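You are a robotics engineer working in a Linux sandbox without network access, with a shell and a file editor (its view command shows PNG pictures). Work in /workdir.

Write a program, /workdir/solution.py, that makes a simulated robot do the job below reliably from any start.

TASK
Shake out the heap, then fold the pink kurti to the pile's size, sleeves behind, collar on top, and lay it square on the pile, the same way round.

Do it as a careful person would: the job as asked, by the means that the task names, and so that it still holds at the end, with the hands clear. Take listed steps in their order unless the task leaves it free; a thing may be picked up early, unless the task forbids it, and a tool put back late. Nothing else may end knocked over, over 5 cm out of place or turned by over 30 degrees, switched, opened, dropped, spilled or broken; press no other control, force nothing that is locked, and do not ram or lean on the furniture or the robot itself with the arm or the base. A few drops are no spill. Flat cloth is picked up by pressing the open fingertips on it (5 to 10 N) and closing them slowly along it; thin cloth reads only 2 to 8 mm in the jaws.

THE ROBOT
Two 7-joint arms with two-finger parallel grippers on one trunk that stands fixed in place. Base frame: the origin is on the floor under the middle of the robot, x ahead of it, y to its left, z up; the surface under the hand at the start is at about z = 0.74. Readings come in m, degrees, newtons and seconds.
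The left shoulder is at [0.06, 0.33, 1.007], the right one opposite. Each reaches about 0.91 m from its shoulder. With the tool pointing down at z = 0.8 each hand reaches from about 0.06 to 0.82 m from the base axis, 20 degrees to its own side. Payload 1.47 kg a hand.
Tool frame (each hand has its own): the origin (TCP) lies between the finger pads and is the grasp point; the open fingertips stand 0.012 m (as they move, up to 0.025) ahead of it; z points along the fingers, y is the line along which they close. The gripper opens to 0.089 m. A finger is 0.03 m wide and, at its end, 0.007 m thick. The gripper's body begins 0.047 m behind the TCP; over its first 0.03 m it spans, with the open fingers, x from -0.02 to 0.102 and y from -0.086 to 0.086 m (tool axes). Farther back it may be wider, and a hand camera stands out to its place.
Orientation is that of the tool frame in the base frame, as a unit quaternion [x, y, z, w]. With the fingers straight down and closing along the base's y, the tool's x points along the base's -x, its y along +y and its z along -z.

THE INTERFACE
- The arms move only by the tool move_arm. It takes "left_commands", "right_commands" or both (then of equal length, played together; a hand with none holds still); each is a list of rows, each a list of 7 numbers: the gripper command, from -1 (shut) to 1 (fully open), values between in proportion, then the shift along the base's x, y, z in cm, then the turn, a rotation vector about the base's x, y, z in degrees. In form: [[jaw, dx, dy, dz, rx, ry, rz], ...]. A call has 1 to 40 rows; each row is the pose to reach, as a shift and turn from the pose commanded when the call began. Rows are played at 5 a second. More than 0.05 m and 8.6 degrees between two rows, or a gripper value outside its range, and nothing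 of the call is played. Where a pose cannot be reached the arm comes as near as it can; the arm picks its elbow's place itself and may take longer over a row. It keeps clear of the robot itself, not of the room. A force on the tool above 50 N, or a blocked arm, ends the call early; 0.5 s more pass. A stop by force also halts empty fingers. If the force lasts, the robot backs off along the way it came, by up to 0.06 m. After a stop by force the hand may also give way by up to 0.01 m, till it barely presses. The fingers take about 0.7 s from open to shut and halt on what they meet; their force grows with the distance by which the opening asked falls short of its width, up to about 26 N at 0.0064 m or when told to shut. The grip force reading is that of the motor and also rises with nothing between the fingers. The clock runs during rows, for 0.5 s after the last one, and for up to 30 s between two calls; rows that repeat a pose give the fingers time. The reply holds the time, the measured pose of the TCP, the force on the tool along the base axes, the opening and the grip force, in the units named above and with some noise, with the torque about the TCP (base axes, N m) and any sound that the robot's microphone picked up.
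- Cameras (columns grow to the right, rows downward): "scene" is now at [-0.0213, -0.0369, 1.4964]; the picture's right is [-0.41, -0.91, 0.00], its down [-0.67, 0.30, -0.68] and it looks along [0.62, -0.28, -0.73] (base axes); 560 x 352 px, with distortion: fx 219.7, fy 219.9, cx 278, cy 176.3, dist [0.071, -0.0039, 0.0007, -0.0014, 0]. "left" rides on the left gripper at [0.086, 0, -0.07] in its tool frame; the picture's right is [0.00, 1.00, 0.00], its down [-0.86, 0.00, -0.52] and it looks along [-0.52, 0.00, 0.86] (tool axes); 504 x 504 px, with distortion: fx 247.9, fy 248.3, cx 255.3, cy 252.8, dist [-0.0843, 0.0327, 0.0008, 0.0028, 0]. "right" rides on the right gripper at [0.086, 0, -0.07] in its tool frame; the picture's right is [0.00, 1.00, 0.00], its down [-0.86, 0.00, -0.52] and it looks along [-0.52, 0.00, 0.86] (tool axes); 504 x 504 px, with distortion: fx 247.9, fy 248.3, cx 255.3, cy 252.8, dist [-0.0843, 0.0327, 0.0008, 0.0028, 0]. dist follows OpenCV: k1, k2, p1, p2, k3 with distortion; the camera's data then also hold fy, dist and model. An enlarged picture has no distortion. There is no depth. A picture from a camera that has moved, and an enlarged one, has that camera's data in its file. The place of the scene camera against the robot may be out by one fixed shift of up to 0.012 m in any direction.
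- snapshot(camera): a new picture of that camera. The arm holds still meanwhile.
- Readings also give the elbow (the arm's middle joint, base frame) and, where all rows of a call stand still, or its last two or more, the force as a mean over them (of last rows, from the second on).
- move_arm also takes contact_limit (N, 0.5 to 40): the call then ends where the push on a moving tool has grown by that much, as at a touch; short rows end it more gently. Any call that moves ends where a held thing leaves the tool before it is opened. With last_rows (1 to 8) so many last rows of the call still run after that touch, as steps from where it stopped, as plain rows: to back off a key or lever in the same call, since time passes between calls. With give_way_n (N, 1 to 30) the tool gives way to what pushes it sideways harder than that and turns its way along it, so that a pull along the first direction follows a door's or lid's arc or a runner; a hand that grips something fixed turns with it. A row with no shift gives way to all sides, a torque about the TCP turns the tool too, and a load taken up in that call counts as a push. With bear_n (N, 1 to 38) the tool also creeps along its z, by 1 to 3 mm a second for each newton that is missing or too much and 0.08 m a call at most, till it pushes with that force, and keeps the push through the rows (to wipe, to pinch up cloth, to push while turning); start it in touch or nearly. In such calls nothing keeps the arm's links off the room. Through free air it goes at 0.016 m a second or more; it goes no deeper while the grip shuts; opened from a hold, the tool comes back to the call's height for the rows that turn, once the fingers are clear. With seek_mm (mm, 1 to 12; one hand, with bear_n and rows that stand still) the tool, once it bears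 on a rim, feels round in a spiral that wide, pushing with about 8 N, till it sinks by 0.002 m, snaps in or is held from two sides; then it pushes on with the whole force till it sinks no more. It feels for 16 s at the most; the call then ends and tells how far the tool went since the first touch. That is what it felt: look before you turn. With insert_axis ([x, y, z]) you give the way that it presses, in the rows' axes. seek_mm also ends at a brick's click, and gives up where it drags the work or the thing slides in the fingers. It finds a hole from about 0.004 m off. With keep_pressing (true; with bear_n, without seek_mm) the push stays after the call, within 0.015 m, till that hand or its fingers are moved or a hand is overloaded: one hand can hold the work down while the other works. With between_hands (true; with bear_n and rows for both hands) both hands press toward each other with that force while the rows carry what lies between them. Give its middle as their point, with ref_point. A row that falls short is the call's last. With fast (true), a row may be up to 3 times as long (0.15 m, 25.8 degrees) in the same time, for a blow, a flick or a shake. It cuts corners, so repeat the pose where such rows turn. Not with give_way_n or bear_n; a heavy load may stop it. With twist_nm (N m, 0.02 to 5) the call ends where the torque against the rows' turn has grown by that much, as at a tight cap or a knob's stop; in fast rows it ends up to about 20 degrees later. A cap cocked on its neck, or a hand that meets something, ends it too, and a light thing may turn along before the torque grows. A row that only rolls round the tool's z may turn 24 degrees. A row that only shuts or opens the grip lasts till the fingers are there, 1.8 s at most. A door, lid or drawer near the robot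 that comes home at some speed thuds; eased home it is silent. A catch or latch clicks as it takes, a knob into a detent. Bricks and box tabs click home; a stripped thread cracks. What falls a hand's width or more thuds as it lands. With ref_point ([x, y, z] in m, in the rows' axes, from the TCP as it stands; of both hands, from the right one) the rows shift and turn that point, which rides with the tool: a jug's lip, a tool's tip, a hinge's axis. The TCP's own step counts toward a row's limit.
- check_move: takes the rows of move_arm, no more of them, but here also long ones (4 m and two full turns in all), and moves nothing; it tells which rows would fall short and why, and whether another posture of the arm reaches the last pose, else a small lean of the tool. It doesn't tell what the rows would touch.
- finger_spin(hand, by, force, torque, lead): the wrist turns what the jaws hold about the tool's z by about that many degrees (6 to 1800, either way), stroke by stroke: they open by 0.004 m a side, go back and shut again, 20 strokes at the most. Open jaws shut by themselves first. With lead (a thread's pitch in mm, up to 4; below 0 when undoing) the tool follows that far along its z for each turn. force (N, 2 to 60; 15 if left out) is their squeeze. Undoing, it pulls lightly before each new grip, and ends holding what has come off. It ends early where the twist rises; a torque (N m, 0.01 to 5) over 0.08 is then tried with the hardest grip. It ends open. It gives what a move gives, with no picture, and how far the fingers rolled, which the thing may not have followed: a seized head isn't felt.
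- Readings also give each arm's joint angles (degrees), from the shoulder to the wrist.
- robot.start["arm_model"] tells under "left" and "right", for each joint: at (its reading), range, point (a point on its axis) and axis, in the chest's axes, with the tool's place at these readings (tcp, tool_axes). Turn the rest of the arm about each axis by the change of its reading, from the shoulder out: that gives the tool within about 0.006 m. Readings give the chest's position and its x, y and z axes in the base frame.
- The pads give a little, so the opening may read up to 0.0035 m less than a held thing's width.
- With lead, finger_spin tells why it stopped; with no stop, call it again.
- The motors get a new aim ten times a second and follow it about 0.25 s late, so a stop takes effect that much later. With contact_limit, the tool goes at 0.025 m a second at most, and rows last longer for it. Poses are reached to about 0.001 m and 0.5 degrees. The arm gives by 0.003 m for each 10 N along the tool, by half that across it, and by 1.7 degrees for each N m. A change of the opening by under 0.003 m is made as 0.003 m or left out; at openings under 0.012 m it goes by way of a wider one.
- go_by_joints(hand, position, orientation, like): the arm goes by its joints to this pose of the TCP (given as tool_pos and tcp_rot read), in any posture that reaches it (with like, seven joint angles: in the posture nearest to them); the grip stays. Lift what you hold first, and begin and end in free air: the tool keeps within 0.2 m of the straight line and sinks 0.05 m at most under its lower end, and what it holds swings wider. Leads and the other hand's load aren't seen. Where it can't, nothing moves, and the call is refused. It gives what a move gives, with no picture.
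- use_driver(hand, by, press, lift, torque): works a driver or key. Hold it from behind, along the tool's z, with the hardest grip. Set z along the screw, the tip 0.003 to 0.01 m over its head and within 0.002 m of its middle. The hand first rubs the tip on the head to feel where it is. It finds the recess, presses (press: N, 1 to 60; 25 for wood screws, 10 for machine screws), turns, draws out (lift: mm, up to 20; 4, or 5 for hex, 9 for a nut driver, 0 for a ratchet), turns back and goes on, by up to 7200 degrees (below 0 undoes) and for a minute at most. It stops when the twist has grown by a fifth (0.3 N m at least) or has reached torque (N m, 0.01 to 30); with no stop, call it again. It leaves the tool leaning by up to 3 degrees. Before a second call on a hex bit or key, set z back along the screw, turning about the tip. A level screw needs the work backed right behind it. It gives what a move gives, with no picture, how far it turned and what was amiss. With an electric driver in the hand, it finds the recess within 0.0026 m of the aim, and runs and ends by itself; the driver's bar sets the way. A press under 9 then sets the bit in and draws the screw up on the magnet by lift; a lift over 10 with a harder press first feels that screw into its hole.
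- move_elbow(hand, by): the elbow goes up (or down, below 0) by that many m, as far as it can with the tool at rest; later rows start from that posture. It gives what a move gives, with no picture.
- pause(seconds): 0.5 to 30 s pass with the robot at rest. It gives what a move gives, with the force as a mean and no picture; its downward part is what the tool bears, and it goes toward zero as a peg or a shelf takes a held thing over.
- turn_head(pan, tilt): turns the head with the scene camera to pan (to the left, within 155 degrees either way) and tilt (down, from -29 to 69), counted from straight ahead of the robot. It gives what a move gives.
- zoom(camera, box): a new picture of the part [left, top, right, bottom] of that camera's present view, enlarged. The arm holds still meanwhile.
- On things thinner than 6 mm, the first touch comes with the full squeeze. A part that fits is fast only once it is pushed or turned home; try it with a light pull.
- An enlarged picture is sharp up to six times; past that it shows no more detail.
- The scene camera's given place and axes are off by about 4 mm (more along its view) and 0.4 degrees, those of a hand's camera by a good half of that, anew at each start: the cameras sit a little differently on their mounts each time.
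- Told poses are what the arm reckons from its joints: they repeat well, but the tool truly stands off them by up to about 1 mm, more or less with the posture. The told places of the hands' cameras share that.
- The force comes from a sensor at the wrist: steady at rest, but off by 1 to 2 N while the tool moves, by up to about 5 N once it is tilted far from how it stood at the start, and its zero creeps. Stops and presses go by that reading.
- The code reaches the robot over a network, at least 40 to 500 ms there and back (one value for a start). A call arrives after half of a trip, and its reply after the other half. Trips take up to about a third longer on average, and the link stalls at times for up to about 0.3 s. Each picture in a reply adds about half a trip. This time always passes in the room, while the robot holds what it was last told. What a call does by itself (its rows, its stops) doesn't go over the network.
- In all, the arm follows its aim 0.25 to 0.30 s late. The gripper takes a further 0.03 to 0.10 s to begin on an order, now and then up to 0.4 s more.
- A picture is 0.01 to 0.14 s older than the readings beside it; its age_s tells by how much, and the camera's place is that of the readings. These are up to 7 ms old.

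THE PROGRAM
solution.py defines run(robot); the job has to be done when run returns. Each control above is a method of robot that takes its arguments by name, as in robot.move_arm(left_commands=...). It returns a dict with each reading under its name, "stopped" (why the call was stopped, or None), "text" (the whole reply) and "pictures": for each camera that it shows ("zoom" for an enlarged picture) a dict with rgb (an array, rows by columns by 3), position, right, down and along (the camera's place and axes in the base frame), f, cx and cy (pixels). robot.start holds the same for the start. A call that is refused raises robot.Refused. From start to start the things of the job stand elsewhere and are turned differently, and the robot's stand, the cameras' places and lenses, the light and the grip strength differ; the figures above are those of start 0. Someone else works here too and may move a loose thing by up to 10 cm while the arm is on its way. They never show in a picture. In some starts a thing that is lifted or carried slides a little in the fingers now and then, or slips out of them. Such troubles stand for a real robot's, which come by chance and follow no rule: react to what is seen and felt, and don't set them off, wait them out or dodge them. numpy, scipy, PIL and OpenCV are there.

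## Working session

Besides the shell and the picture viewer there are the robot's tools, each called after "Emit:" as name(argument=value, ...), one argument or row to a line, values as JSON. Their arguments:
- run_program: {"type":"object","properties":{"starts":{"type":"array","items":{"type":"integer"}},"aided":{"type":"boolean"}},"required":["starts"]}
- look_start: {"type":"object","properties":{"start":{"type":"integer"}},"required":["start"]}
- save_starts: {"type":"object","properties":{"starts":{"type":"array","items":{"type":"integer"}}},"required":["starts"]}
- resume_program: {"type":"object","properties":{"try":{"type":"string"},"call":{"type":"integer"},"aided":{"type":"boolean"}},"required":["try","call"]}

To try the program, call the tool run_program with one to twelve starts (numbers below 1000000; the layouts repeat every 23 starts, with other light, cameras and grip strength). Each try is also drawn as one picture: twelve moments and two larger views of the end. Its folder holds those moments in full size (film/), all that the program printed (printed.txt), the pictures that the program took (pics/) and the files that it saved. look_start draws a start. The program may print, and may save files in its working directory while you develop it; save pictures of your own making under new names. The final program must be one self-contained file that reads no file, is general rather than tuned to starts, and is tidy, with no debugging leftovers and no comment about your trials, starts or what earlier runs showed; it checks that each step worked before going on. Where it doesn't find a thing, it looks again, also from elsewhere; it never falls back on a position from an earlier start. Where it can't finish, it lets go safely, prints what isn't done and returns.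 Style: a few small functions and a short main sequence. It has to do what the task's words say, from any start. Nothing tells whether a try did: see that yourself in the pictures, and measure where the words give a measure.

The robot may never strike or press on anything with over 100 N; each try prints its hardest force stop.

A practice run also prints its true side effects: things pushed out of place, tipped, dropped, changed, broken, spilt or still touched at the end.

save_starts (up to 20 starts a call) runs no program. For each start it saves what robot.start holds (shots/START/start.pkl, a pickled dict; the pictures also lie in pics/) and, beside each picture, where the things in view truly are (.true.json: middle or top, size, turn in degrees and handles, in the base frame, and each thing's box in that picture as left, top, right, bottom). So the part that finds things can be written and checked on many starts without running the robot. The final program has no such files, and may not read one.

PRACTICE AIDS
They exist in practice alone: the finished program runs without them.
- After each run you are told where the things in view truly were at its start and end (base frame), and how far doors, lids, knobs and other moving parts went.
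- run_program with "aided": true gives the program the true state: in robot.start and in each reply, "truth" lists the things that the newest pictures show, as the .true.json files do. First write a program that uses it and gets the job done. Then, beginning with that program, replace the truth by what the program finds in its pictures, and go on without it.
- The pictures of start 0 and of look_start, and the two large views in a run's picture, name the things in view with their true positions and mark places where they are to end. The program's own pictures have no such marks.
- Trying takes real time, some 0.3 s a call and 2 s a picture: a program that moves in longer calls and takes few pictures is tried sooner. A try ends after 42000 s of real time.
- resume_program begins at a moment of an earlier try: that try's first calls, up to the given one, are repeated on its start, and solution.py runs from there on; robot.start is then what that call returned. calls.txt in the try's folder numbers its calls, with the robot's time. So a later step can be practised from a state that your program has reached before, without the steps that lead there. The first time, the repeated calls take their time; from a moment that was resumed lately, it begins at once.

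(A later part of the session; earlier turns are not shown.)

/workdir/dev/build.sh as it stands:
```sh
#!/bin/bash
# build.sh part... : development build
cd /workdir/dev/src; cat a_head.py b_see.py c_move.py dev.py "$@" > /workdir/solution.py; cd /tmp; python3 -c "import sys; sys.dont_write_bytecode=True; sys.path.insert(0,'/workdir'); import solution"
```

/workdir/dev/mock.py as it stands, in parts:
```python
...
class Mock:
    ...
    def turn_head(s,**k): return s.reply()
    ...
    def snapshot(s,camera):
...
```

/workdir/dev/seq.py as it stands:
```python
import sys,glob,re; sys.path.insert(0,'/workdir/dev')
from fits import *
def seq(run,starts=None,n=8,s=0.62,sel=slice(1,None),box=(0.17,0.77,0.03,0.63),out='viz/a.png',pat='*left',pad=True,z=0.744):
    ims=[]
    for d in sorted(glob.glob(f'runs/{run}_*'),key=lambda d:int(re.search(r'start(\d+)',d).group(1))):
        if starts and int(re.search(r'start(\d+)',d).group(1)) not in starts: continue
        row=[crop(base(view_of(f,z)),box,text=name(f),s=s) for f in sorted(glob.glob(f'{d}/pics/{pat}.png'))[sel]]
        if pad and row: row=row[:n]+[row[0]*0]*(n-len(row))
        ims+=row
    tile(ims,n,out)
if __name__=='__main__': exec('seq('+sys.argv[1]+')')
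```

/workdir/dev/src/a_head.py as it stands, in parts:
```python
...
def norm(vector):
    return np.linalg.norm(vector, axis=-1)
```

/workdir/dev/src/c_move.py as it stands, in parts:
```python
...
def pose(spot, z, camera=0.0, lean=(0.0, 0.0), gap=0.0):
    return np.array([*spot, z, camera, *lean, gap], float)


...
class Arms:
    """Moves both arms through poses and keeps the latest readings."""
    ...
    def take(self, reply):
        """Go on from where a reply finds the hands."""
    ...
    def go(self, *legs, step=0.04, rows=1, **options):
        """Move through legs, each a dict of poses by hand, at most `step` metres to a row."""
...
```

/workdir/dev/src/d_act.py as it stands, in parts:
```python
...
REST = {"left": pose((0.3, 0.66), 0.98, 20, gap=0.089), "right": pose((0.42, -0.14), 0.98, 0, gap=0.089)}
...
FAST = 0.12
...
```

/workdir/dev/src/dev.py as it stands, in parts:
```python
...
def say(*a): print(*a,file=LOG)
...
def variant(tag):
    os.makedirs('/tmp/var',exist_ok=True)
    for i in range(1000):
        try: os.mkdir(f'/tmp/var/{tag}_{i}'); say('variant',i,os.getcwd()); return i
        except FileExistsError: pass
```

View /workdir/viz/a.png

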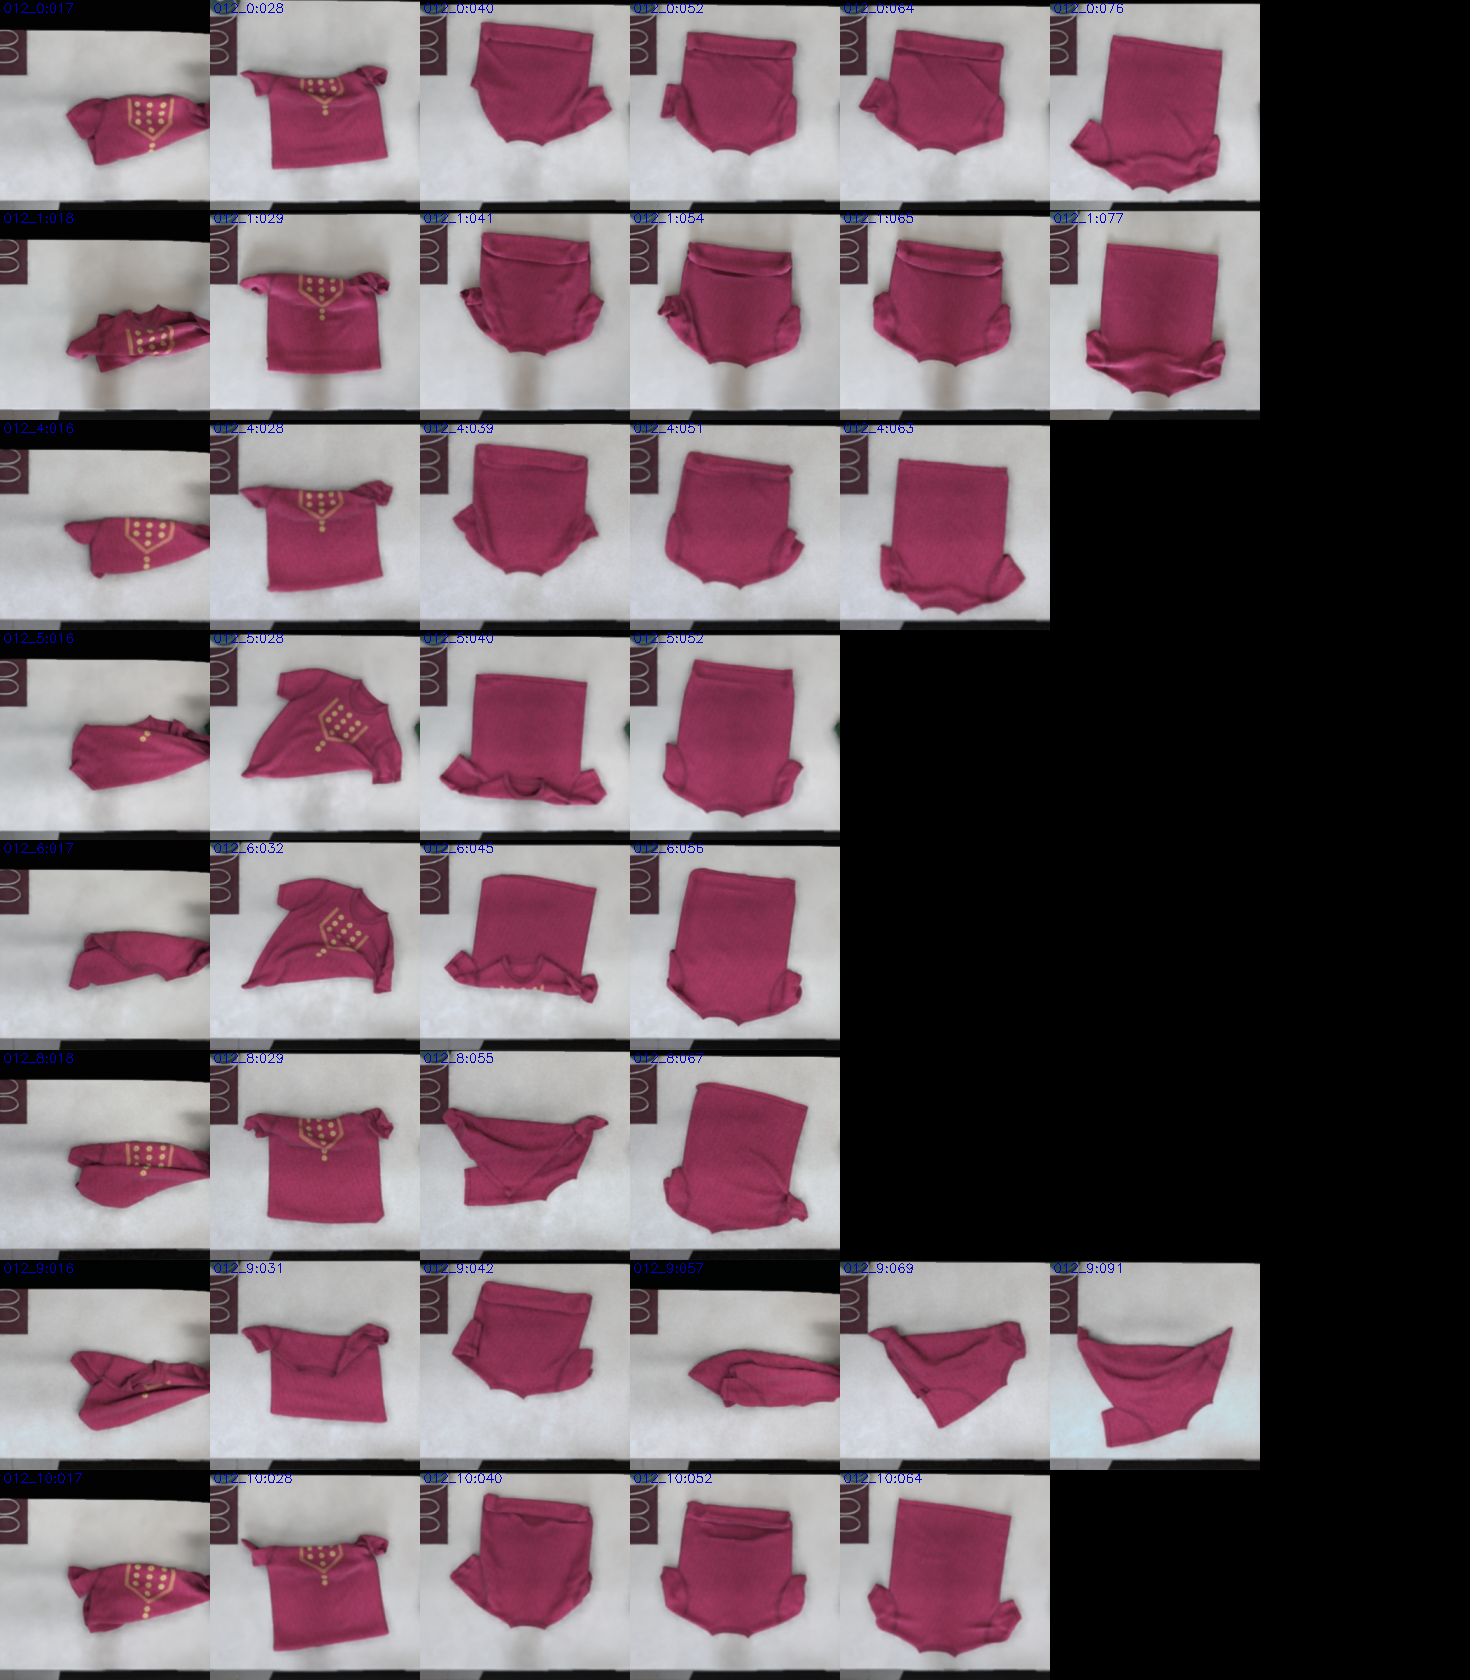

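```bash
cd /workdir; grep -v truth runs/012_start11/log.txt | cut -c1-210 | grep -B12 -A8 -m1 "leant"; echo ....; grep -v truth runs/012_start9/log.txt | cut -c1-210 | grep -B4 -m1 "leant"; echo ....; grep -v truth runs/012_start2/log.txt | cut -c1-210 | grep -B2 "leant" | tail -24; echo; grep -v truth runs/012_start10/log.txt | cut -c1-210 | tail -28
```

```text
    r [ 0.42   0.15   1.05  18.854  0.     0.     0.   ] err [ 0 -1  0] F [-0.1, 0.0, -0.8] w 0.0043 27.5 q [70, 29, -26, 63, 12, 90, 28] el [ 0.14 -0.17  1.24]
HOLD {'left': (0.0048, 27.2), 'right': (0.0043, 27.5)}
[lay_out<spread_from_corner] t=50.0 real=720 rows=14  stop=None
    l [  0.36    0.51    0.752 -71.466   0.      0.      0.   ] err [-1  1 -3] F [-0.1, 0.3, 0.3] w 0.0048 28.0 q [-4, 2, -27, 154, 1, 25, -103] el [0.11 0.36 1.3 ]
    r [ 0.36   0.15   0.752 18.854  0.     0.     0.   ] err [ 0 -2  0] F [-0.3, 0.0, 1.6] w 0.0043 27.6 q [77, 34, -21, 105, 17, 43, 28] el [ 0.12 -0.13  1.22]
HOLD {'left': (0.0048, 28.0), 'right': (0.0043, 27.6)}
[let_go<lay_out<spread_from_corner] t=51.9 real=738 rows=5  stop=None
    l [  0.36    0.51    0.832 -71.466   0.      0.      0.05 ] err [-1  1 -4] F [0.0, 0.2, -0.1] w 0.0496 0.1 q [-6, -14, -26, 151, -9, 42, -95] el [0.04 0.35 1.3 ]
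    r [ 0.36   0.15   0.832 18.854  0.     0.     0.05 ] err [-1 -1  0] F [-0.5, -0.4, -0.3] w 0.0499 0.0 q [80, 27, -25, 103, 14, 53, 30] el [ 0.11 -0.16  1.25]
[survey] t=53.6 real=739 rows=4  stop=stopped in row 4 (right hand): the arm was blocked (forearm on something outside); the commanded pose is now the measured one
    l [ 0.39   0.32   1.22   0.    12.     0.     0.089] err [ -3   5 -12] F [0.7, -0.8, -0.4] w 0.0888 0.0 q [-13, -33, 8, 107, 5, 93, -7] el [-0.05  0.3   1.28]
    r [ 0.42  -0.14   0.98   0.     0.     0.     0.089] err [ 1  6 -4] F [-0.6, -0.2, -0.4] w 0.0883 0.1 q [71, -17, -39, 127, -11, 66, 37] el [ 0.08 -0.38  1.3 ]
   !! the right forearm leant on something, up to 36 N
   !! stops so far: 1
   !! stopped in row 4 (right hand): the arm was blocked (forearm on something outside); the commanded pose is now the measured one
MISHAP stopped in row 4 (right hand): the arm was blocked (forearm on something outside); the commanded pose is now the measured one
[recover] t=55.5 real=740 rows=2  stop=None
    l [ 0.387  0.325  1.208 -2.421 12.067  0.319  0.05 ] err [0 0 1] F [0.3, -0.7, -0.2] w 0.0499 0.2 q [-13, -32, 8, 105, 5, 95, -7] el [-0.05  0.3   1.28]
    r [ 0.421 -0.134  0.976  0.344  0.341  0.918  0.05 ] err [ 0  0 -1] F [-0.7, -0.4, -0.5] w 0.0496 0.0 q [71, -17, -38, 125, -11, 68, 38] el [ 0.08 -0.38  1.3 ]
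   !! stops so far: 1
[survey] t=56.9 real=741 rows=1  stop=None
....
    r [ 0.56   0.154  0.832 35.636  2.873  2.783  0.05 ] err [ 0 -2  0] F [-0.2, 0.5, 0.0] w 0.0504 0.1 q [58, 51, -25, 64, 21, 65, -1] el [ 0.22 -0.12  1.15]
[survey] t=41.8 real=521 rows=6  stop=stopped in row 6 (right hand): the arm was blocked (forearm on something outside); the commanded pose is now the measured one
    l [ 0.39   0.32   1.22   0.    12.     0.     0.089] err [-2  1 -6] F [0.4, -0.4, -0.1] w 0.0888 0.0 q [-9, -32, 6, 106, 4, 93, -2] el [-0.05  0.31  1.28]
    r [ 0.42  -0.14   0.98   0.     0.     0.     0.089] err [ 2  2 -2] F [0.1, 0.7, -0.2] w 0.0888 0.0 q [70, -17, -39, 127, -11, 66, 37] el [ 0.07 -0.38  1.3 ]
   !! the right forearm leant on something, up to 17 N
....
--
    l [ 0.392  0.327  1.211  0.231 12.856  0.6    0.05 ] err [ 0 -1  0] F [0.0, 0.2, 0.0] w 0.0496 0.0 q [-2, -31, 2, 104, 1, 94, 0] el [-0.05  0.32  1.28]
    r [ 0.424 -0.14   0.969 -0.344  0.688 -0.002  0.05 ] err [0 0 0] F [0.0, 0.1, 0.0] w 0.0496 0.1 q [73, -17, -41, 126, -12, 67, 38] el [ 0.08 -0.39  1.3 ]
   !! the right forearm leant on something, up to 17 N
--
    l [ 0.39   0.32   1.22   0.    12.     0.     0.089] err [ 0 -2  2] F [0.1, 0.2, 0.1] w 0.0888 0.0 q [-2, -30, 3, 104, 1, 95, 1] el [-0.04  0.32  1.29]
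    r [ 0.42  -0.14   0.98   0.     0.     0.     0.089] err [0 1 0] F [0.1, -0.1, -0.3] w 0.0884 0.1 q [73, -17, -40, 126, -12, 68, 38] el [ 0.08 -0.39  1.3 ]
   !! the right forearm leant on something, up to 34 N
--
    l [ 0.372  0.486  0.813 -6.528  0.     0.     0.05 ] err [-1 -3  2] F [-0.2, 0.2, -0.1] w 0.05 0.1 q [-7, -11, -20, 152, -6, 39, -28] el [0.05 0.35 1.3 ]
    r [ 0.336  0.188  0.813 -6.528  0.     0.     0.05 ] err [ 0 -1  0] F [-0.2, 0.3, -0.1] w 0.05 0.1 q [83, 33, -25, 97, 17, 54, 58] el [ 0.11 -0.14  1.23]
   !! the right forearm leant on something, up to 26 N
--
    l [ 0.39   0.32   1.22   0.    12.     0.     0.089] err [ -5  10 -18] F [-0.4, 0.3, 0.1] w 0.0888 0.0 q [-5, -34, 3, 109, 2, 92, -2] el [-0.06  0.32  1.28]
    r [ 0.42  -0.14   0.98   0.     0.     0.     0.089] err [ -7  15 -14] F [-0.1, 0.2, -0.2] w 0.0888 0.1 q [78, -17, -43, 128, -14, 65, 42] el [ 0.08 -0.39  1.3 ]
   !! the right forearm leant on something, up to 56 N
--
    l [ 0.385  0.33   1.202 -0.346 12.175  0.423  0.05 ] err [0 1 0] F [-0.4, 0.4, 0.5] w 0.0496 0.2 q [-5, -33, 3, 107, 2, 94, -2] el [-0.05  0.32  1.28]
    r [ 0.413 -0.125  0.966 -0.458  0.686 -0.461  0.05 ] err [ 0  0 -1] F [-0.1, 0.2, -0.1] w 0.0496 0.0 q [78, -18, -42, 126, -14, 67, 42] el [ 0.08 -0.39  1.3 ]
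   !! the right forearm leant on something, up to 20 N
--
    l [ 0.39   0.32   1.22   0.    12.     0.     0.089] err [-1  1 -2] F [0.0, 0.1, -0.1] w 0.0888 0.1 q [-5, -31, 4, 105, 2, 94, -1] el [-0.05  0.32  1.28]
    r [ 0.42  -0.14   0.98   0.     0.     0.     0.089] err [-3 10 -3] F [0.0, 0.0, 0.1] w 0.0888 0.0 q [71, -16, -37, 126, -11, 67, 38] el [ 0.08 -0.38  1.3 ]
   !! the right forearm leant on something, up to 59 N

    l [ 0.334  0.514  0.832 -6.554  0.     0.     0.05 ] err [-2  1 -3] F [-0.2, -0.1, 0.6] w 0.0504 0.0 q [-8, -18, -27, 154, -13, 42, -31] el [0.01 0.35 1.3 ]
    r [ 0.296  0.156  0.832 -6.096  0.     0.     0.05 ] err [ 0 -5 -6] F [-0.2, -0.6, -0.1] w 0.0496 0.1 q [75, 21, -12, 110, 6, 50, 66] el [ 0.11 -0.18  1.26]
[survey] t=98.1 real=1072 rows=4  stop=None
    l [ 0.39   0.32   1.22   0.    12.     0.     0.089] err [-1  2 -3] F [0.0, -0.2, -0.1] w 0.0888 0.1 q [-1, -31, 2, 105, 0, 94, 1] el [-0.05  0.33  1.28]
    r [ 0.42  -0.14   0.98   0.     0.     0.     0.089] err [-2 -4 -6] F [-0.2, 0.0, 0.3] w 0.0888 0.0 q [59, -15, -29, 128, -8, 66, 35] el [ 0.06 -0.37  1.3 ]
FIT 5 collar 0.72 [0.244 0.352] -7 False hem 0.97 -8 body 1.00 sleeves 0.85
[pinch<fold_over<fold_sides] t=100.1 real=1075 rows=5  stop=None
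    l [  0.344   0.135   0.813 -97.549   0.      0.      0.04 ] err [-1  2 -3] F [-0.2, 0.0, -0.2] w 0.04 0.1 q [30, -11, 4, 153, 1, 38, -64] el [0.06 0.33 1.31]
[pinch<fold_over<fold_sides] t=101.2 real=1078 rows=2  stop=None
    l [  0.344   0.135   0.747 -97.549   0.      0.      0.04 ] err [ 0  1 -3] F [-0.6, 0.4, 1.5] w 0.0403 0.3 q [30, 2, 5, 155, -1, 24, -62] el [0.11 0.3  1.3 ]
[pinch<fold_over<fold_sides] t=108.6 real=1160 rows=6 bear stop=None
    l [  0.344   0.135   0.747 -97.549   0.      0.      0.   ] err [ 0  1 -3] F [-0.8, 1.1, 7.0] w 0.0064 8.3 q [30, 2, 5, 155, -2, 23, -62] el [0.11 0.3  1.3 ]
PINCH {'left': (0.04, 0.744, 0.0064, 8.3, 7.0)}
HOLD {'left': (0.0064, 8.3)}
[fold_over<fold_sides] t=111.6 real=1196 rows=12  stop=None
    l [  0.374   0.359   0.754 -97.549   0.      0.      0.   ] err [-1  0 -2] F [-0.1, -0.7, 1.1] w 0.0059 7.6 q [14, -5, -20, 160, -4, 24, -100] el [0.09 0.34 1.3 ]
HOLD {'left': (0.0059, 7.6)}
[let_go<fold_over<fold_sides] t=113.6 real=1217 rows=5  stop=None
    l [  0.374   0.359   0.834 -97.549   0.      0.      0.03 ] err [-1  0 -3] F [-0.1, 0.0, -0.4] w 0.03 0.1 q [12, -21, -18, 157, -9, 44, -96] el [0.01 0.36 1.3 ]
[pinch<fold_over<fold_sides] t=114.9 real=1218 rows=3  stop=None
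    l [  0.62    0.158   0.813 -97.549   0.      0.      0.04 ] err [ 0 -1 -3] F [0.2, -0.3, 0.1] w 0.04 0.1 q [24, 31, -8, 98, 5, 52, -84] el [0.24 0.26 1.23]
[pinch<fold_over<fold_sides] t=116.7 real=1224 rows=2  stop=None
    l [  0.62    0.158   0.747 -97.549   0.      0.      0.04 ] err [ 0  1 -2] F [-0.3, 0.0, -0.1] w 0.04 0.0 q [22, 37, -6, 100, 6, 44, -84] el [0.26 0.25 1.21]
[pinch<fold_over<fold_sides] t=120.1 real=1229 rows=6 bear stop=None
    l [  0.62    0.158   0.747 -97.549   0.      0.      0.   ] err [ 0  0 -7] F [-2.6, 0.3, 7.1] w 0.0 23.4 q [22, 38, -6, 100, 5, 43, -84] el [0.27 0.25 1.21]
PINCH {'left': (0.04, 0.74, 0.0, 23.4, 7.1)}
HOLD {'left': (0.0, 23.4)}
MISHAP the cloth is not in the fingers
```

View /workdir/runs/012_start10/film.png

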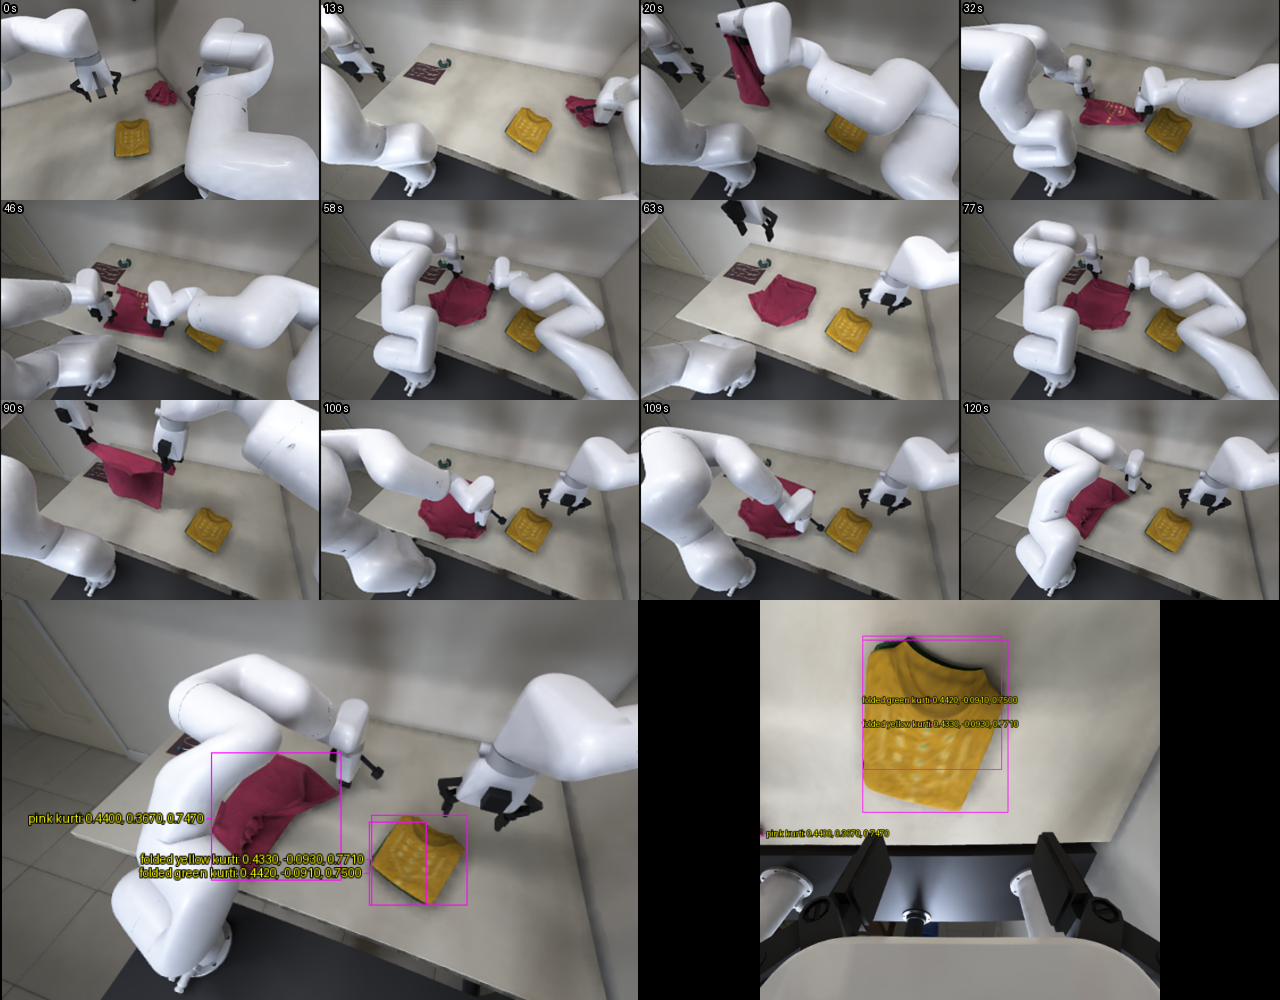

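```bash
cd /workdir; python3 dev/seq.py "'012',[0,1,2,3,4,5,8,10],n=4,s=1.4,sel=slice(-1,None),pad=False,box=(0.18,0.74,0.05,0.61)"
```

```text
(no output)
```

View /workdir/viz/a.png

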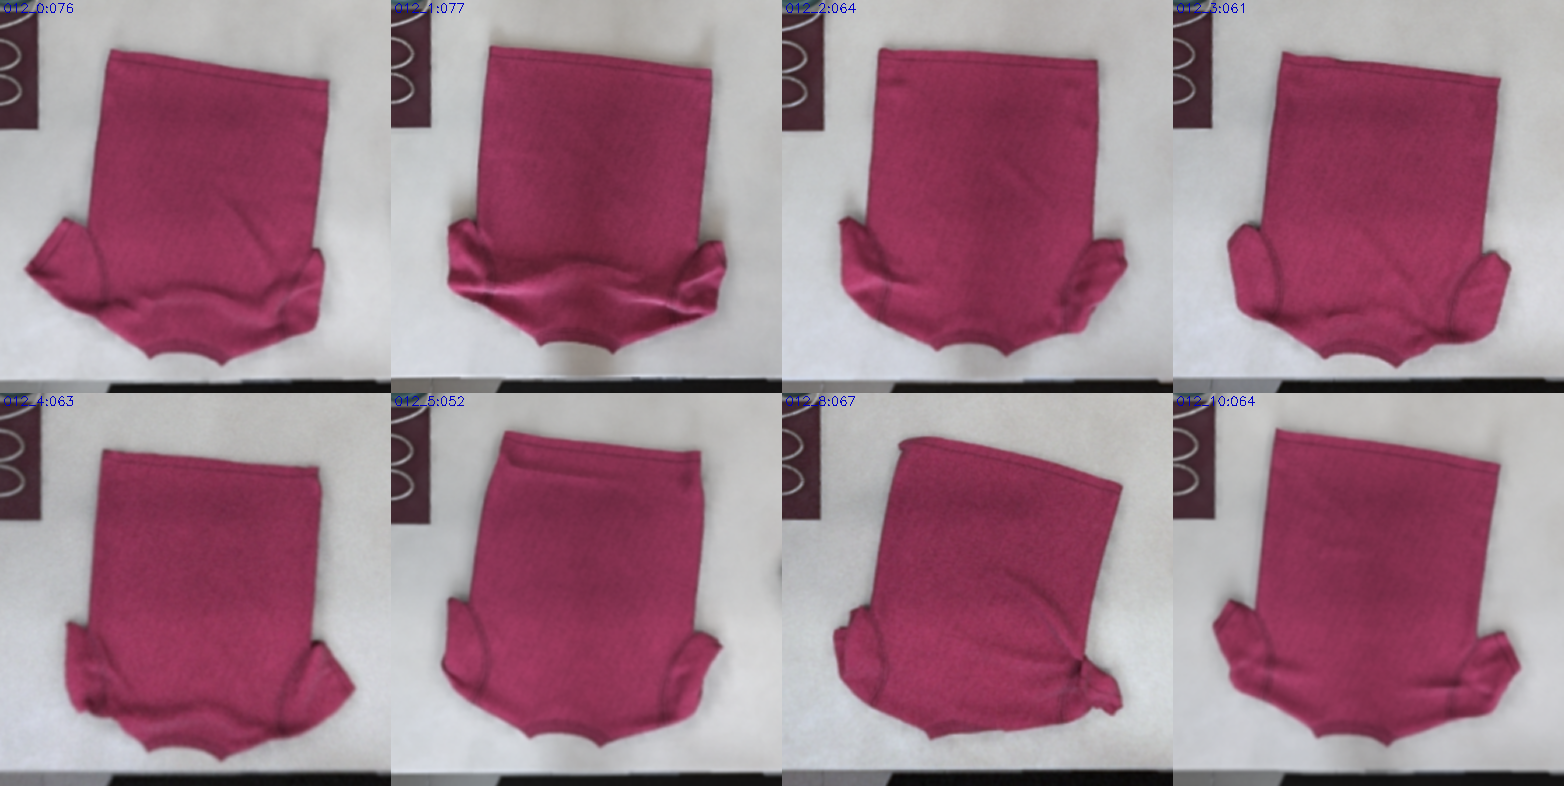

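```bash
cd /workdir; cat > dev/src/e13.py <<'E'
def run(robot):
    v=variant('e13'); A=arms=Arms(robot); robot.turn_head(pan=10,tilt=45)
    A.go({'left':REST['left'],'right':pose((0.45,-0.1),1.0,0,gap=0.04)},step=FAST)
    cfgs=[(90,-90,0),(90,-90,14),(0,0,0),(0,0,14),(0,0,25),(-90,-90,14),(90,90,14),(45,-45,14),(90,-90,7),(-90,-90,0),(0,-90,14),(90,0,14)]
    for cl,cr,l in cfgs[v::4]:
        mid=np.array([0.46,0.05])
        P=lambda w:{'left':pose(mid+(0,w/2),0.87,cl,(0,-l),0.04),'right':pose(mid-(0,w/2),0.87,cr,(0,l),0.04)}
        try:
            A.go(P(0.32),step=FAST); A.go(P(0.24))
            try: A.go(P(0.05),step=0.005,contact_limit=6)
            except Mishap as e: say('   why',e)
            A.take(A.reading)
            say('SEP',cl,cr,l,A.poses['left'][:6],A.poses['right'][:6],round(norm(A.poses['left'][:2]-A.poses['right'][:2]),3),A.reading['text'].split('\n')[-1][:200])
            robot.snapshot(camera='scene')
            A.go(P(0.32))
        except Mishap as e: say('MISHAP',cl,cr,l,e)
E
dev/build.sh d_act.py e13.py
```

```text
(no output)
```

Emit:
run_program(
  starts=[0,1,2,3],
  aided=true,
)

```text
start 0: the program ran to its end; ended at 31 s after 17 calls; force stops 0; side effects: none; picture: runs/013_start0/film.png
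truly, at the start (base frame, m): pink kurti middle [0.662, -0.377, 0.772], its own corners (two of the hem, then the upper outer ends) [[0.661, -0.298, 0.741], [0.666, -0.371, 0.741], [0.562, -0.422, 0.741], [0.742, -0.326, 0.741]], the middle of its top edge [0.636, -0.46, 0.745], 21% lying open; folded yellow kurti middle [0.389, -0.077, 0.771], turned -81.0 degrees; folded green kurti middle [0.4, -0.066, 0.75], turned -83.0 degrees
truly, at the end (base frame, m): pink kurti middle [0.662, -0.377, 0.772], its own corners (two of the hem, then the upper outer ends) [[0.661, -0.298, 0.741], [0.666, -0.371, 0.741], [0.562, -0.422, 0.741], [0.742, -0.326, 0.741]], the middle of its top edge [0.636, -0.46, 0.745], 21% lying open; folded yellow kurti middle [0.389, -0.077, 0.771], turned -81.0 degrees; folded green kurti middle [0.4, -0.066, 0.75], turned -83.0 degrees

start 1: the program ran to its end; ended at 34 s after 17 calls; force stops 0; side effects: none; picture: runs/013_start1/film.png
truly, at the start (base frame, m): pink kurti middle [0.675, -0.288, 0.772], its own corners (two of the hem, then the upper outer ends) [[0.676, -0.208, 0.741], [0.679, -0.281, 0.741], [0.573, -0.33, 0.741], [0.756, -0.238, 0.741]], the middle of its top edge [0.646, -0.37, 0.745], 21% lying open; folded yellow kurti middle [0.378, -0.136, 0.771], turned -80.0 degrees; folded green kurti middle [0.39, -0.124, 0.75], turned -83.0 degrees
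truly, at the end (base frame, m): pink kurti middle [0.675, -0.288, 0.772], its own corners (two of the hem, then the upper outer ends) [[0.676, -0.208, 0.741], [0.679, -0.281, 0.741], [0.573, -0.33, 0.741], [0.756, -0.238, 0.741]], the middle of its top edge [0.646, -0.37, 0.745], 21% lying open; folded yellow kurti middle [0.378, -0.136, 0.771], turned -80.0 degrees; folded green kurti middle [0.39, -0.124, 0.75], turned -83.0 degrees

start 2: the program ran to its end; ended at 36 s after 17 calls; force stops 0; side effects: none; picture: runs/013_start2/film.png
truly, at the start (base frame, m): pink kurti middle [0.681, -0.305, 0.772], its own corners (two of the hem, then the upper outer ends) [[0.673, -0.226, 0.741], [0.685, -0.298, 0.741], [0.585, -0.358, 0.741], [0.756, -0.246, 0.741]], the middle of its top edge [0.662, -0.389, 0.745], 21% lying open; folded yellow kurti middle [0.401, -0.092, 0.771], turned -89.0 degrees; folded green kurti middle [0.412, -0.088, 0.75], turned -92.0 degrees
truly, at the end (base frame, m): pink kurti middle [0.681, -0.305, 0.772], its own corners (two of the hem, then the upper outer ends) [[0.673, -0.226, 0.741], [0.685, -0.298, 0.741], [0.585, -0.358, 0.741], [0.756, -0.246, 0.741]], the middle of its top edge [0.662, -0.389, 0.745], 21% lying open; folded yellow kurti middle [0.401, -0.092, 0.771], turned -89.0 degrees; folded green kurti middle [0.412, -0.088, 0.75], turned -92.0 degrees

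start 3: the program ran to its end; ended at 37 s after 17 calls; force stops 0; side effects: none; picture: runs/013_start3/film.png
truly, at the start (base frame, m): pink kurti middle [0.674, -0.287, 0.772], its own corners (two of the hem, then the upper outer ends) [[0.678, -0.207, 0.741], [0.678, -0.28, 0.741], [0.571, -0.325, 0.741], [0.756, -0.24, 0.741]], the middle of its top edge [0.642, -0.368, 0.745], 21% lying open; folded yellow kurti middle [0.398, -0.107, 0.771], turned -93.0 degrees; folded green kurti middle [0.408, -0.106, 0.75], turned -95.0 degrees
truly, at the end (base frame, m): pink kurti middle [0.674, -0.287, 0.772], its own corners (two of the hem, then the upper outer ends) [[0.678, -0.207, 0.741], [0.678, -0.28, 0.741], [0.571, -0.325, 0.741], [0.756, -0.24, 0.741]], the middle of its top edge [0.642, -0.368, 0.745], 21% lying open; folded yellow kurti middle [0.398, -0.107, 0.771], turned -93.0 degrees; folded green kurti middle [0.408, -0.106, 0.75], turned -95.0 degrees
```

```bash
cd /workdir; grep -hE "SEP|MISHAP|why|!!" runs/013_*/log.txt | cut -c1-330
```

```text
   !! stopped in row 13 (left hand): the force on the tool changed by as much as was asked (hand on the other arm); the commanded pose now lies on the row's line, as far along as the tool got
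   why stopped in row 13 (left hand): the force on the tool changed by as much as was asked (hand on the other arm); the commanded pose now lies on the row's line, as far along as the tool got
SEP 0 0 0 [ 0.46   0.12   0.869  0.    -0.229  0.   ] [ 0.461 -0.019  0.869 -0.344  0.001  0.458] 0.139 stopped in row 13 (left hand): the force on the tool changed by as much as was asked (hand on the other arm); the commanded pose now lies on the row's line, as far along as the tool got
   !! stopped in row 17 (right hand): the force on the tool changed by as much as was asked (hand on the other arm); the commanded pose now lies on the row's line, as far along as the tool got
   why stopped in row 17 (right hand): the force on the tool changed by as much as was asked (hand on the other arm); the commanded pose now lies on the row's line, as far along as the tool got
SEP 90 90 14 [  0.461   0.1     0.871  90.245  -0.051 -14.22 ] [ 0.46  -0.003  0.87  89.918  0.416 14.38 ] 0.103 stopped in row 17 (right hand): the force on the tool changed by as much as was asked (hand on the other arm); the commanded pose now lies on the row's line, as far along as the tool got
SEP 0 -90 14 [  0.459   0.075   0.87   -0.116   0.331 -14.137] [  0.46    0.025   0.871 -89.755  -0.112  14.38 ] 0.05 head pan, tilt: [10.0, 45.0]
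   !! stopped in row 17 (left hand): the force on the tool changed by as much as was asked (hand on the other arm); the commanded pose now lies on the row's line, as far along as the tool got
   why stopped in row 17 (left hand): the force on the tool changed by as much as was asked (hand on the other arm); the commanded pose now lies on the row's line, as far along as the tool got
SEP 0 0 14 [  0.46    0.099   0.87    0.     -0.115 -14.25 ] [ 0.46   0.001  0.87  -0.116 -0.101 14.25 ] 0.098 stopped in row 17 (left hand): the force on the tool changed by as much as was asked (hand on the other arm); the commanded pose now lies on the row's line, as far along as the tool got
   !! stopped in row 20 (left hand): the force on the tool changed by as much as was asked (hand on the other arm); the commanded pose now lies on the row's line, as far along as the tool got
   why stopped in row 20 (left hand): the force on the tool changed by as much as was asked (hand on the other arm); the commanded pose now lies on the row's line, as far along as the tool got
SEP 45 -45 14 [  0.461   0.083   0.87   45.533  -0.106 -14.001] [  0.46    0.017   0.87  -44.867   0.175  13.963] 0.066 stopped in row 20 (left hand): the force on the tool changed by as much as was asked (hand on the other arm); the commanded pose now lies on the row's line, as far along as the tool got
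SEP 90 0 14 [  0.459   0.075   0.87   89.265  -0.414 -13.815] [ 0.46   0.024  0.871 -0.231  0.028 13.781] 0.051 head pan, tilt: [9.9, 45.1]
SEP 90 -90 14 [  0.461   0.077   0.87   90.      0.    -14.29 ] [  0.461   0.023   0.87  -90.245   0.112  14.38 ] 0.054 head pan, tilt: [9.9, 45.1]
   !! stopped in row 17 (right hand): the force on the tool changed by as much as was asked (hand on the other arm); the commanded pose now lies on the row's line, as far along as the tool got
   why stopped in row 17 (right hand): the force on the tool changed by as much as was asked (hand on the other arm); the commanded pose now lies on the row's line, as far along as the tool got
SEP -90 -90 14 [  0.46    0.101   0.87  -89.755  -0.05  -14.381] [  0.46   -0.001   0.87  -90.     -0.081  14.049] 0.101 stopped in row 17 (right hand): the force on the tool changed by as much as was asked (hand on the other arm); the commanded pose now lies on the row's line, as far along as the tool got
   !! stopped in row 11 (left hand): the force on the tool changed by as much as was asked (hand on the other arm); the commanded pose now lies on the row's line, as far along as the tool got
   why stopped in row 11 (left hand): the force on the tool changed by as much as was asked (hand on the other arm); the commanded pose now lies on the row's line, as far along as the tool got
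SEP -90 -90 0 [  0.459   0.131   0.87  -90.162  -0.     -0.324] [  0.46   -0.031   0.869 -89.676   0.     -0.162] 0.162 stopped in row 11 (left hand): the force on the tool changed by as much as was asked (hand on the other arm); the commanded pose now lies on the row's line, as far along as the tool got
   !! stopped in row 16 (left hand): the force on the tool changed by as much as was asked (hand on the other arm); the commanded pose now lies on the row's line, as far along as the tool got
   why stopped in row 16 (left hand): the force on the tool changed by as much as was asked (hand on the other arm); the commanded pose now lies on the row's line, as far along as the tool got
SEP 90 -90 0 [ 0.46   0.104  0.87  89.838  0.081 -0.243] [  0.46   -0.005   0.87  -90.      0.243   0.081] 0.109 stopped in row 16 (left hand): the force on the tool changed by as much as was asked (hand on the other arm); the commanded pose now lies on the row's line, as far along as the tool got
   !! stopped in row 20 (right hand): the force on the tool changed by as much as was asked (hand on the other arm); the commanded pose now lies on the row's line, as far along as the tool got
   why stopped in row 20 (right hand): the force on the tool changed by as much as was asked (hand on the other arm); the commanded pose now lies on the row's line, as far along as the tool got
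SEP 0 0 25 [  0.461   0.083   0.87    0.235   0.283 -25.181] [ 0.461  0.017  0.87   0.     0.347 24.958] 0.065 stopped in row 20 (right hand): the force on the tool changed by as much as was asked (hand on the other arm); the commanded pose now lies on the row's line, as far along as the tool got
   !! stopped in row 19 (right hand): the force on the tool changed by as much as was asked (hand on the other arm); the commanded pose now lies on the row's line, as far along as the tool got
   why stopped in row 19 (right hand): the force on the tool changed by as much as was asked (hand on the other arm); the commanded pose now lies on the row's line, as far along as the tool got
SEP 90 -90 7 [ 0.459  0.091  0.871 90.    -0.162 -6.971] [  0.459   0.009   0.871 -90.244  -0.146   7.461] 0.083 stopped in row 19 (right hand): the force on the tool changed by as much as was asked (hand on the other arm); the commanded pose now lies on the row's line, as far along as the tool got
```

```bash
cd /workdir; cat dev/kin.py dev/elbow.py; grep -E "^\[|^    r " runs/012_start10/log.txt | grep -B1 "^    r " | grep -v "^--" | sed -E 's/err.* q / q /; s/ t=.*//' | paste - - | cut -c1-190 | head -42; head -c 1500 runs/012_start10/calls.txt
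```

```text
import numpy as np, pickle
from scipy.spatial.transform import Rotation as Rot
from scipy.optimize import least_squares
M=pickle.load(open('/workdir/shots/0/start.pkl','rb'))['arm_model']
CH=np.array([0,0,1.007])
def rod(a,t):
    K=np.array([[0,-a[2],a[1]],[a[2],0,-a[0]],[-a[1],a[0],0]]); return np.eye(3)+np.sin(t)*K+(1-np.cos(t))*K@K
def fk(h,q,full=False):
    m=M[h]; R=np.eye(3); t=np.zeros(3); pts=[];axs=[]
    for i in range(7):
        a=np.array(m['axis'][i]);a=a/np.linalg.norm(a); p=np.array(m['point'][i])
        pts.append(R@p+t+CH); axs.append(R@a)
        r=rod(a,np.radians(q[i]-m['at'][i])); t=t+R@(p-r@p); R=R@r
    P=R@np.array(m['tcp'])+t+CH; T=R@np.array(m['tool_axes']).T
    return (P,T,np.array(pts),np.array(axs)) if full else (P,T)
def ik(h,P,T,q0,iters=60):
    q=np.array(q0,float); rg=np.array(M[h]['range'])
    for _ in range(iters):
        p,R,pts,axs=fk(h,q,True)
        e=np.r_[P-p,0.3*Rot.from_matrix(T@R.T).as_rotvec()]
        if np.linalg.norm(e)<5e-4: break
        J=np.vstack([np.cross(axs,p-pts).T,0.3*axs.T])
        dq=np.degrees(J.T@np.linalg.solve(J@J.T+1e-3*np.eye(6),e))
        dq*=min(1,15/np.abs(dq).max())
        q=np.clip(q+dq,rg[:,0],rg[:,1])
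    return q,np.linalg.norm(e)
def down(yaw=0): return Rot.from_euler('z',yaw,degrees=True)*Rot.from_quat([0,1,0,0])
if __name__=='__main__':
    print(fk('right',[-131.5,-50.5,63.3,39.0,79.2,134.9,84.9])[0])
    for z in (0.755,0.9,1.05,1.2,1.35,1.45):
        out=[]
        for tilt in (0,15,30,45,60,90):
            q=[0,0,0,60,0,60,0]; best=0
            for r in np.arange(0.35,1.0,0.01):
                T=(Rot.from_euler('y',-tilt,degrees=True)*down(0)).as_matrix()
                q2,e=ik('right',np.array([0.06+r,-0.33,z]),T,q)
                if e<2e-3: best=r;q=q2
            out.append(round(best,2))
        print(z,out)
    for h in ('left','right'):
        print(h,fk(h,[0,0,0,60,0,60,0],True))
import sys,re,glob; sys.path.insert(0,'/workdir/dev')
from kin import *
def clear(q):
    P,T,pts,axs=fk('right',q,True)
    e=pts[3]; w=pts[5]
    return P,e,w,axs[3]
if __name__=='__main__':
  for d in sys.argv[1:]:
    L=open(d+'/log.txt').read().split('\n'); print(d)
    for i,l in enumerate(L):
        if l.startswith('['):
            q=eval(L[i+2].split(' q ')[1]); P,e,w,a=clear(q)
            print('%-22s'%l.split(']')[0],P.round(2),'el',e.round(2),'wr',w.round(2),'ax4',a.round(2),q,l.split('stop=')[1][:20].replace('None',''))
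[take_heap]	    r [ 0.4   -0.24   1.05   0.    40.     0.     0.089]  q [3, -60, 16, 161, 6, 39, 13] el [-0.17 -0.33  1.2 ]
[take_heap]	    r [ 0.45 -0.2   0.98 90.    0.    0.    0.05]  q [21, -12, -3, 124, 0, 68, -72] el [ 0.05 -0.34  1.3 ]
[take_heap]	    r [  0.586  -0.426   0.864  90.082  -0.071 -14.863   0.05 ]  q [34, 21, -42, 112, -1, 51, -96] el [ 0.2  -0.28  1.27]
[pinch<take_heap]	    r [  0.586  -0.426   0.748  90.      0.    -15.      0.05 ]  q [28, 34, -36, 115, 7, 36, -98] el [ 0.25 -0.26  1.23]
[pinch<take_heap]	    r [  0.586  -0.426   0.748  90.      0.    -15.      0.   ]  q [28, 34, -36, 115, 7, 35, -98] el [ 0.25 -0.26  1.23]
[hang_and_trail<spread_from_corner]	    r [ 0.4    0.44   1.23  50.    28.275 64.035  0.   ]  q [74, 35, -10, 63, 16, 13, 6] el [ 0.13 -0.13  1.22]
[shake<hang_and_trail<spread_from_corner]	    r [ 0.4    0.44   1.23  50.    28.275 64.035  0.   ]  q [74, 36, -12, 62, 18, 13, 5] el [ 0.13 -0.13  1.22]
[hang_and_trail<spread_from_corner]	    r [ 0.42  0.05  0.82 25.    0.    0.    0.  ]  q [70, 21, -25, 115, 13, 47, 13] el [ 0.13 -0.2   1.26]
[lay_out<spread_from_corner]	    r [ 0.42   0.15   1.05  34.263  0.     0.     0.   ]  q [68, 29, -24, 62, 11, 91, 13] el [ 0.15 -0.17  1.24]
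[shake<lay_out<spread_from_corner]	    r [ 0.42   0.15   1.05  34.263  0.     0.     0.   ]  q [68, 28, -23, 63, 11, 90, 13] el [ 0.15 -0.17  1.24]
[lay_out<spread_from_corner]	    r [ 0.56   0.15   0.752 34.263  1.443  1.385  0.   ]  q [55, 58, -20, 64, 19, 59, 1] el [ 0.23 -0.12  1.12]
[let_go<lay_out<spread_from_corner]	    r [ 0.56   0.15   0.832 34.263  1.443  1.385  0.05 ]  q [55, 52, -20, 60, 17, 68, 2] el [ 0.23 -0.13  1.15]
[survey]	    r [ 0.42  -0.14   0.98   0.     0.     0.     0.089]  q [64, -16, -34, 127, -10, 67, 36] el [ 0.07 -0.38  1.3 ]
[pinch<pinch_pair<lay_by_hem]	    r [0.31  0.148 0.813 8.215 0.    0.    0.05 ]  q [80, 24, -19, 110, 10, 48, 48] el [ 0.1  -0.17  1.26]
[pinch<pinch_pair<lay_by_hem]	    r [0.31  0.148 0.747 8.215 0.    0.    0.05 ]  q [78, 31, -16, 112, 13, 39, 45] el [ 0.12 -0.14  1.23]
[pinch<pinch_pair<lay_by_hem]	    r [0.31  0.148 0.747 8.215 0.    0.    0.   ]  q [78, 31, -16, 112, 13, 38, 46] el [ 0.12 -0.14  1.23]
[lay_out<lay_by_hem]	    r [ 0.406  0.178  1.18  -7.174 10.133 14.877  0.   ]  q [73, 18, -24, 63, 9, 83, 58] el [ 0.12 -0.21  1.27]
[shake<lay_out<lay_by_hem]	    r [ 0.406  0.178  1.18  -7.174 10.133 14.877  0.   ]  q [74, 18, -25, 63, 10, 83, 58] el [ 0.12 -0.21  1.27]
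[lay_out<lay_by_hem]	    r [ 0.636  0.178  0.752 -7.174 13.499 11.907  0.   ]  q [52, 63, -18, 61, 23, 42, 38] el [ 0.25 -0.12  1.1 ]
[let_go<lay_out<lay_by_hem]	    r [ 0.636  0.178  0.832 -7.174 14.999 13.23   0.05 ]  q [52, 54, -19, 63, 21, 46, 39] el [ 0.24 -0.13  1.14]
[survey]	    r [ 0.42  -0.14   0.98   0.     0.     0.     0.089]  q [59, -14, -30, 126, -8, 67, 34] el [ 0.07 -0.37  1.3 ]
[pinch<pinch_pair<lay_by_hem]	    r [ 0.649  0.155  0.813 -5.504 27.871 -2.686  0.05 ]  q [60, 58, -26, 63, -1, 45, 55] el [ 0.22 -0.1   1.12]
[pinch<pinch_pair<lay_by_hem]	    r [ 0.649  0.155  0.747 -5.504 27.871 -2.686  0.05 ]  q [59, 64, -25, 64, 0, 38, 57] el [ 0.22 -0.1   1.09]
[pinch<pinch_pair<lay_by_hem]	    r [ 0.649  0.155  0.747 -5.504 27.871 -2.686  0.   ]  q [59, 64, -25, 64, 0, 38, 57] el [ 0.22 -0.1   1.1 ]
[lay_out<lay_by_hem]	    r [ 0.406  0.178  1.18  -4.301 10.133 14.877  0.   ]  q [68, 17, -17, 63, 6, 83, 57] el [ 0.12 -0.21  1.27]
[shake<lay_out<lay_by_hem]	    r [ 0.406  0.178  1.18  -4.301 10.133 14.877  0.   ]  q [69, 17, -18, 63, 6, 84, 56] el [ 0.12 -0.21  1.27]
[lay_out<lay_by_hem]	    r [ 0.636  0.178  0.752 -4.301 13.499 11.907  0.   ]  q [50, 62, -15, 61, 18, 42, 37] el [ 0.25 -0.12  1.1 ]
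[let_go<lay_out<lay_by_hem]	    r [ 0.636  0.178  0.832 -4.301 14.999 13.23   0.05 ]  q [51, 54, -16, 64, 16, 45, 38] el [ 0.24 -0.13  1.14]
[survey]	    r [ 0.42  -0.14   0.98   0.     0.     0.     0.089]  q [55, -14, -26, 127, -7, 66, 33] el [ 0.07 -0.36  1.3 ]
[pinch<pinch_pair<lay_by_shoulders]	    r [ 0.368  0.155  0.813 -3.349  0.     0.     0.05 ]  q [68, 30, -12, 101, 8, 51, 56] el [ 0.14 -0.16  1.24]
[pinch<pinch_pair<lay_by_shoulders]	    r [ 0.368  0.155  0.747 -3.349  0.     0.     0.05 ]  q [67, 36, -10, 103, 9, 43, 55] el [ 0.15 -0.14  1.21]
[pinch<pinch_pair<lay_by_shoulders]	    r [ 0.368  0.155  0.747 -3.349  0.     0.     0.   ]  q [67, 36, -10, 102, 9, 44, 55] el [ 0.15 -0.14  1.21]
[lay_out<lay_by_shoulders]	    r [ 0.401  0.156  1.124 -6.096  4.597  6.548  0.   ]  q [63, 20, -12, 65, 4, 88, 59] el [ 0.14 -0.2   1.27]
[shake<lay_out<lay_by_shoulders]	    r [ 0.401  0.156  1.124 -6.096  4.597  6.548  0.   ]  q [65, 19, -14, 64, 5, 88, 58] el [ 0.13 -0.21  1.27]
[lay_out<lay_by_shoulders]	    r [ 0.296  0.156  0.752 -6.096  0.     0.     0.   ]  q [74, 29, -11, 112, 8, 39, 64] el [ 0.12 -0.15  1.24]
[let_go<lay_out<lay_by_shoulders]	    r [ 0.296  0.156  0.832 -6.096  0.     0.     0.05 ]  q [75, 21, -12, 110, 6, 50, 66] el [ 0.11 -0.18  1.26]
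[survey]	    r [ 0.42  -0.14   0.98   0.     0.     0.     0.089]  q [59, -15, -29, 128, -8, 66, 35] el [ 0.06 -0.37  1.3 ]
1 1.6 s turn_head
2 5.0 s move_arm
3 5.1 s snapshot
4 7.0 s move_arm
5 8.6 s go_by_joints
6 8.7 s snapshot
7 10.0 s move_arm
8 12.9 s move_arm
9 17.3 s move_arm
10 20.5 s move_arm
11 23.6 s move_arm
12 25.6 s move_arm
13 25.7 s snapshot
14 27.4 s move_arm
15 28.4 s move_arm
16 32.0 s move_arm
17 33.6 s move_arm
18 36.2 s move_arm
19 39.8 s move_arm
20 42.2 s move_arm
21 43.8 s move_arm
22 43.9 s snapshot
23 45.7 s move_arm
24 46.7 s move_arm
25 49.9 s move_arm
26 51.8 s move_arm
27 54.3 s move_arm
28 57.9 s move_arm
29 60.3 s move_arm
30 62.8 s move_arm
31 62.9 s snapshot
32 64.9 s move_arm
33 66.0 s move_arm
34 69.3 s move_arm
35 71.3 s move_arm
36 73.8 s move_arm
37 77.5 s move_arm
38 79.2 s move_arm
39 81.1 s move_arm
40 81.2 s snapshot
41 83.1 s move_arm
42 84.9 s move_arm
43 88.0 s move_arm
44 89.6 s move_arm
45 91.4 s move_arm
46 95.1 s move_arm
47 96.7 s move_arm
48 98.1 s move_arm
49 98.2 s snapshot
50 100.1 s move_arm
51 101.2 s move_arm
52 108.6 s move_arm
53 111.6 s move_arm
54 113.6 s move_arm
55 114.9 s move_arm
56 116.7 s move_arm
57 120.1 s move_arm
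```

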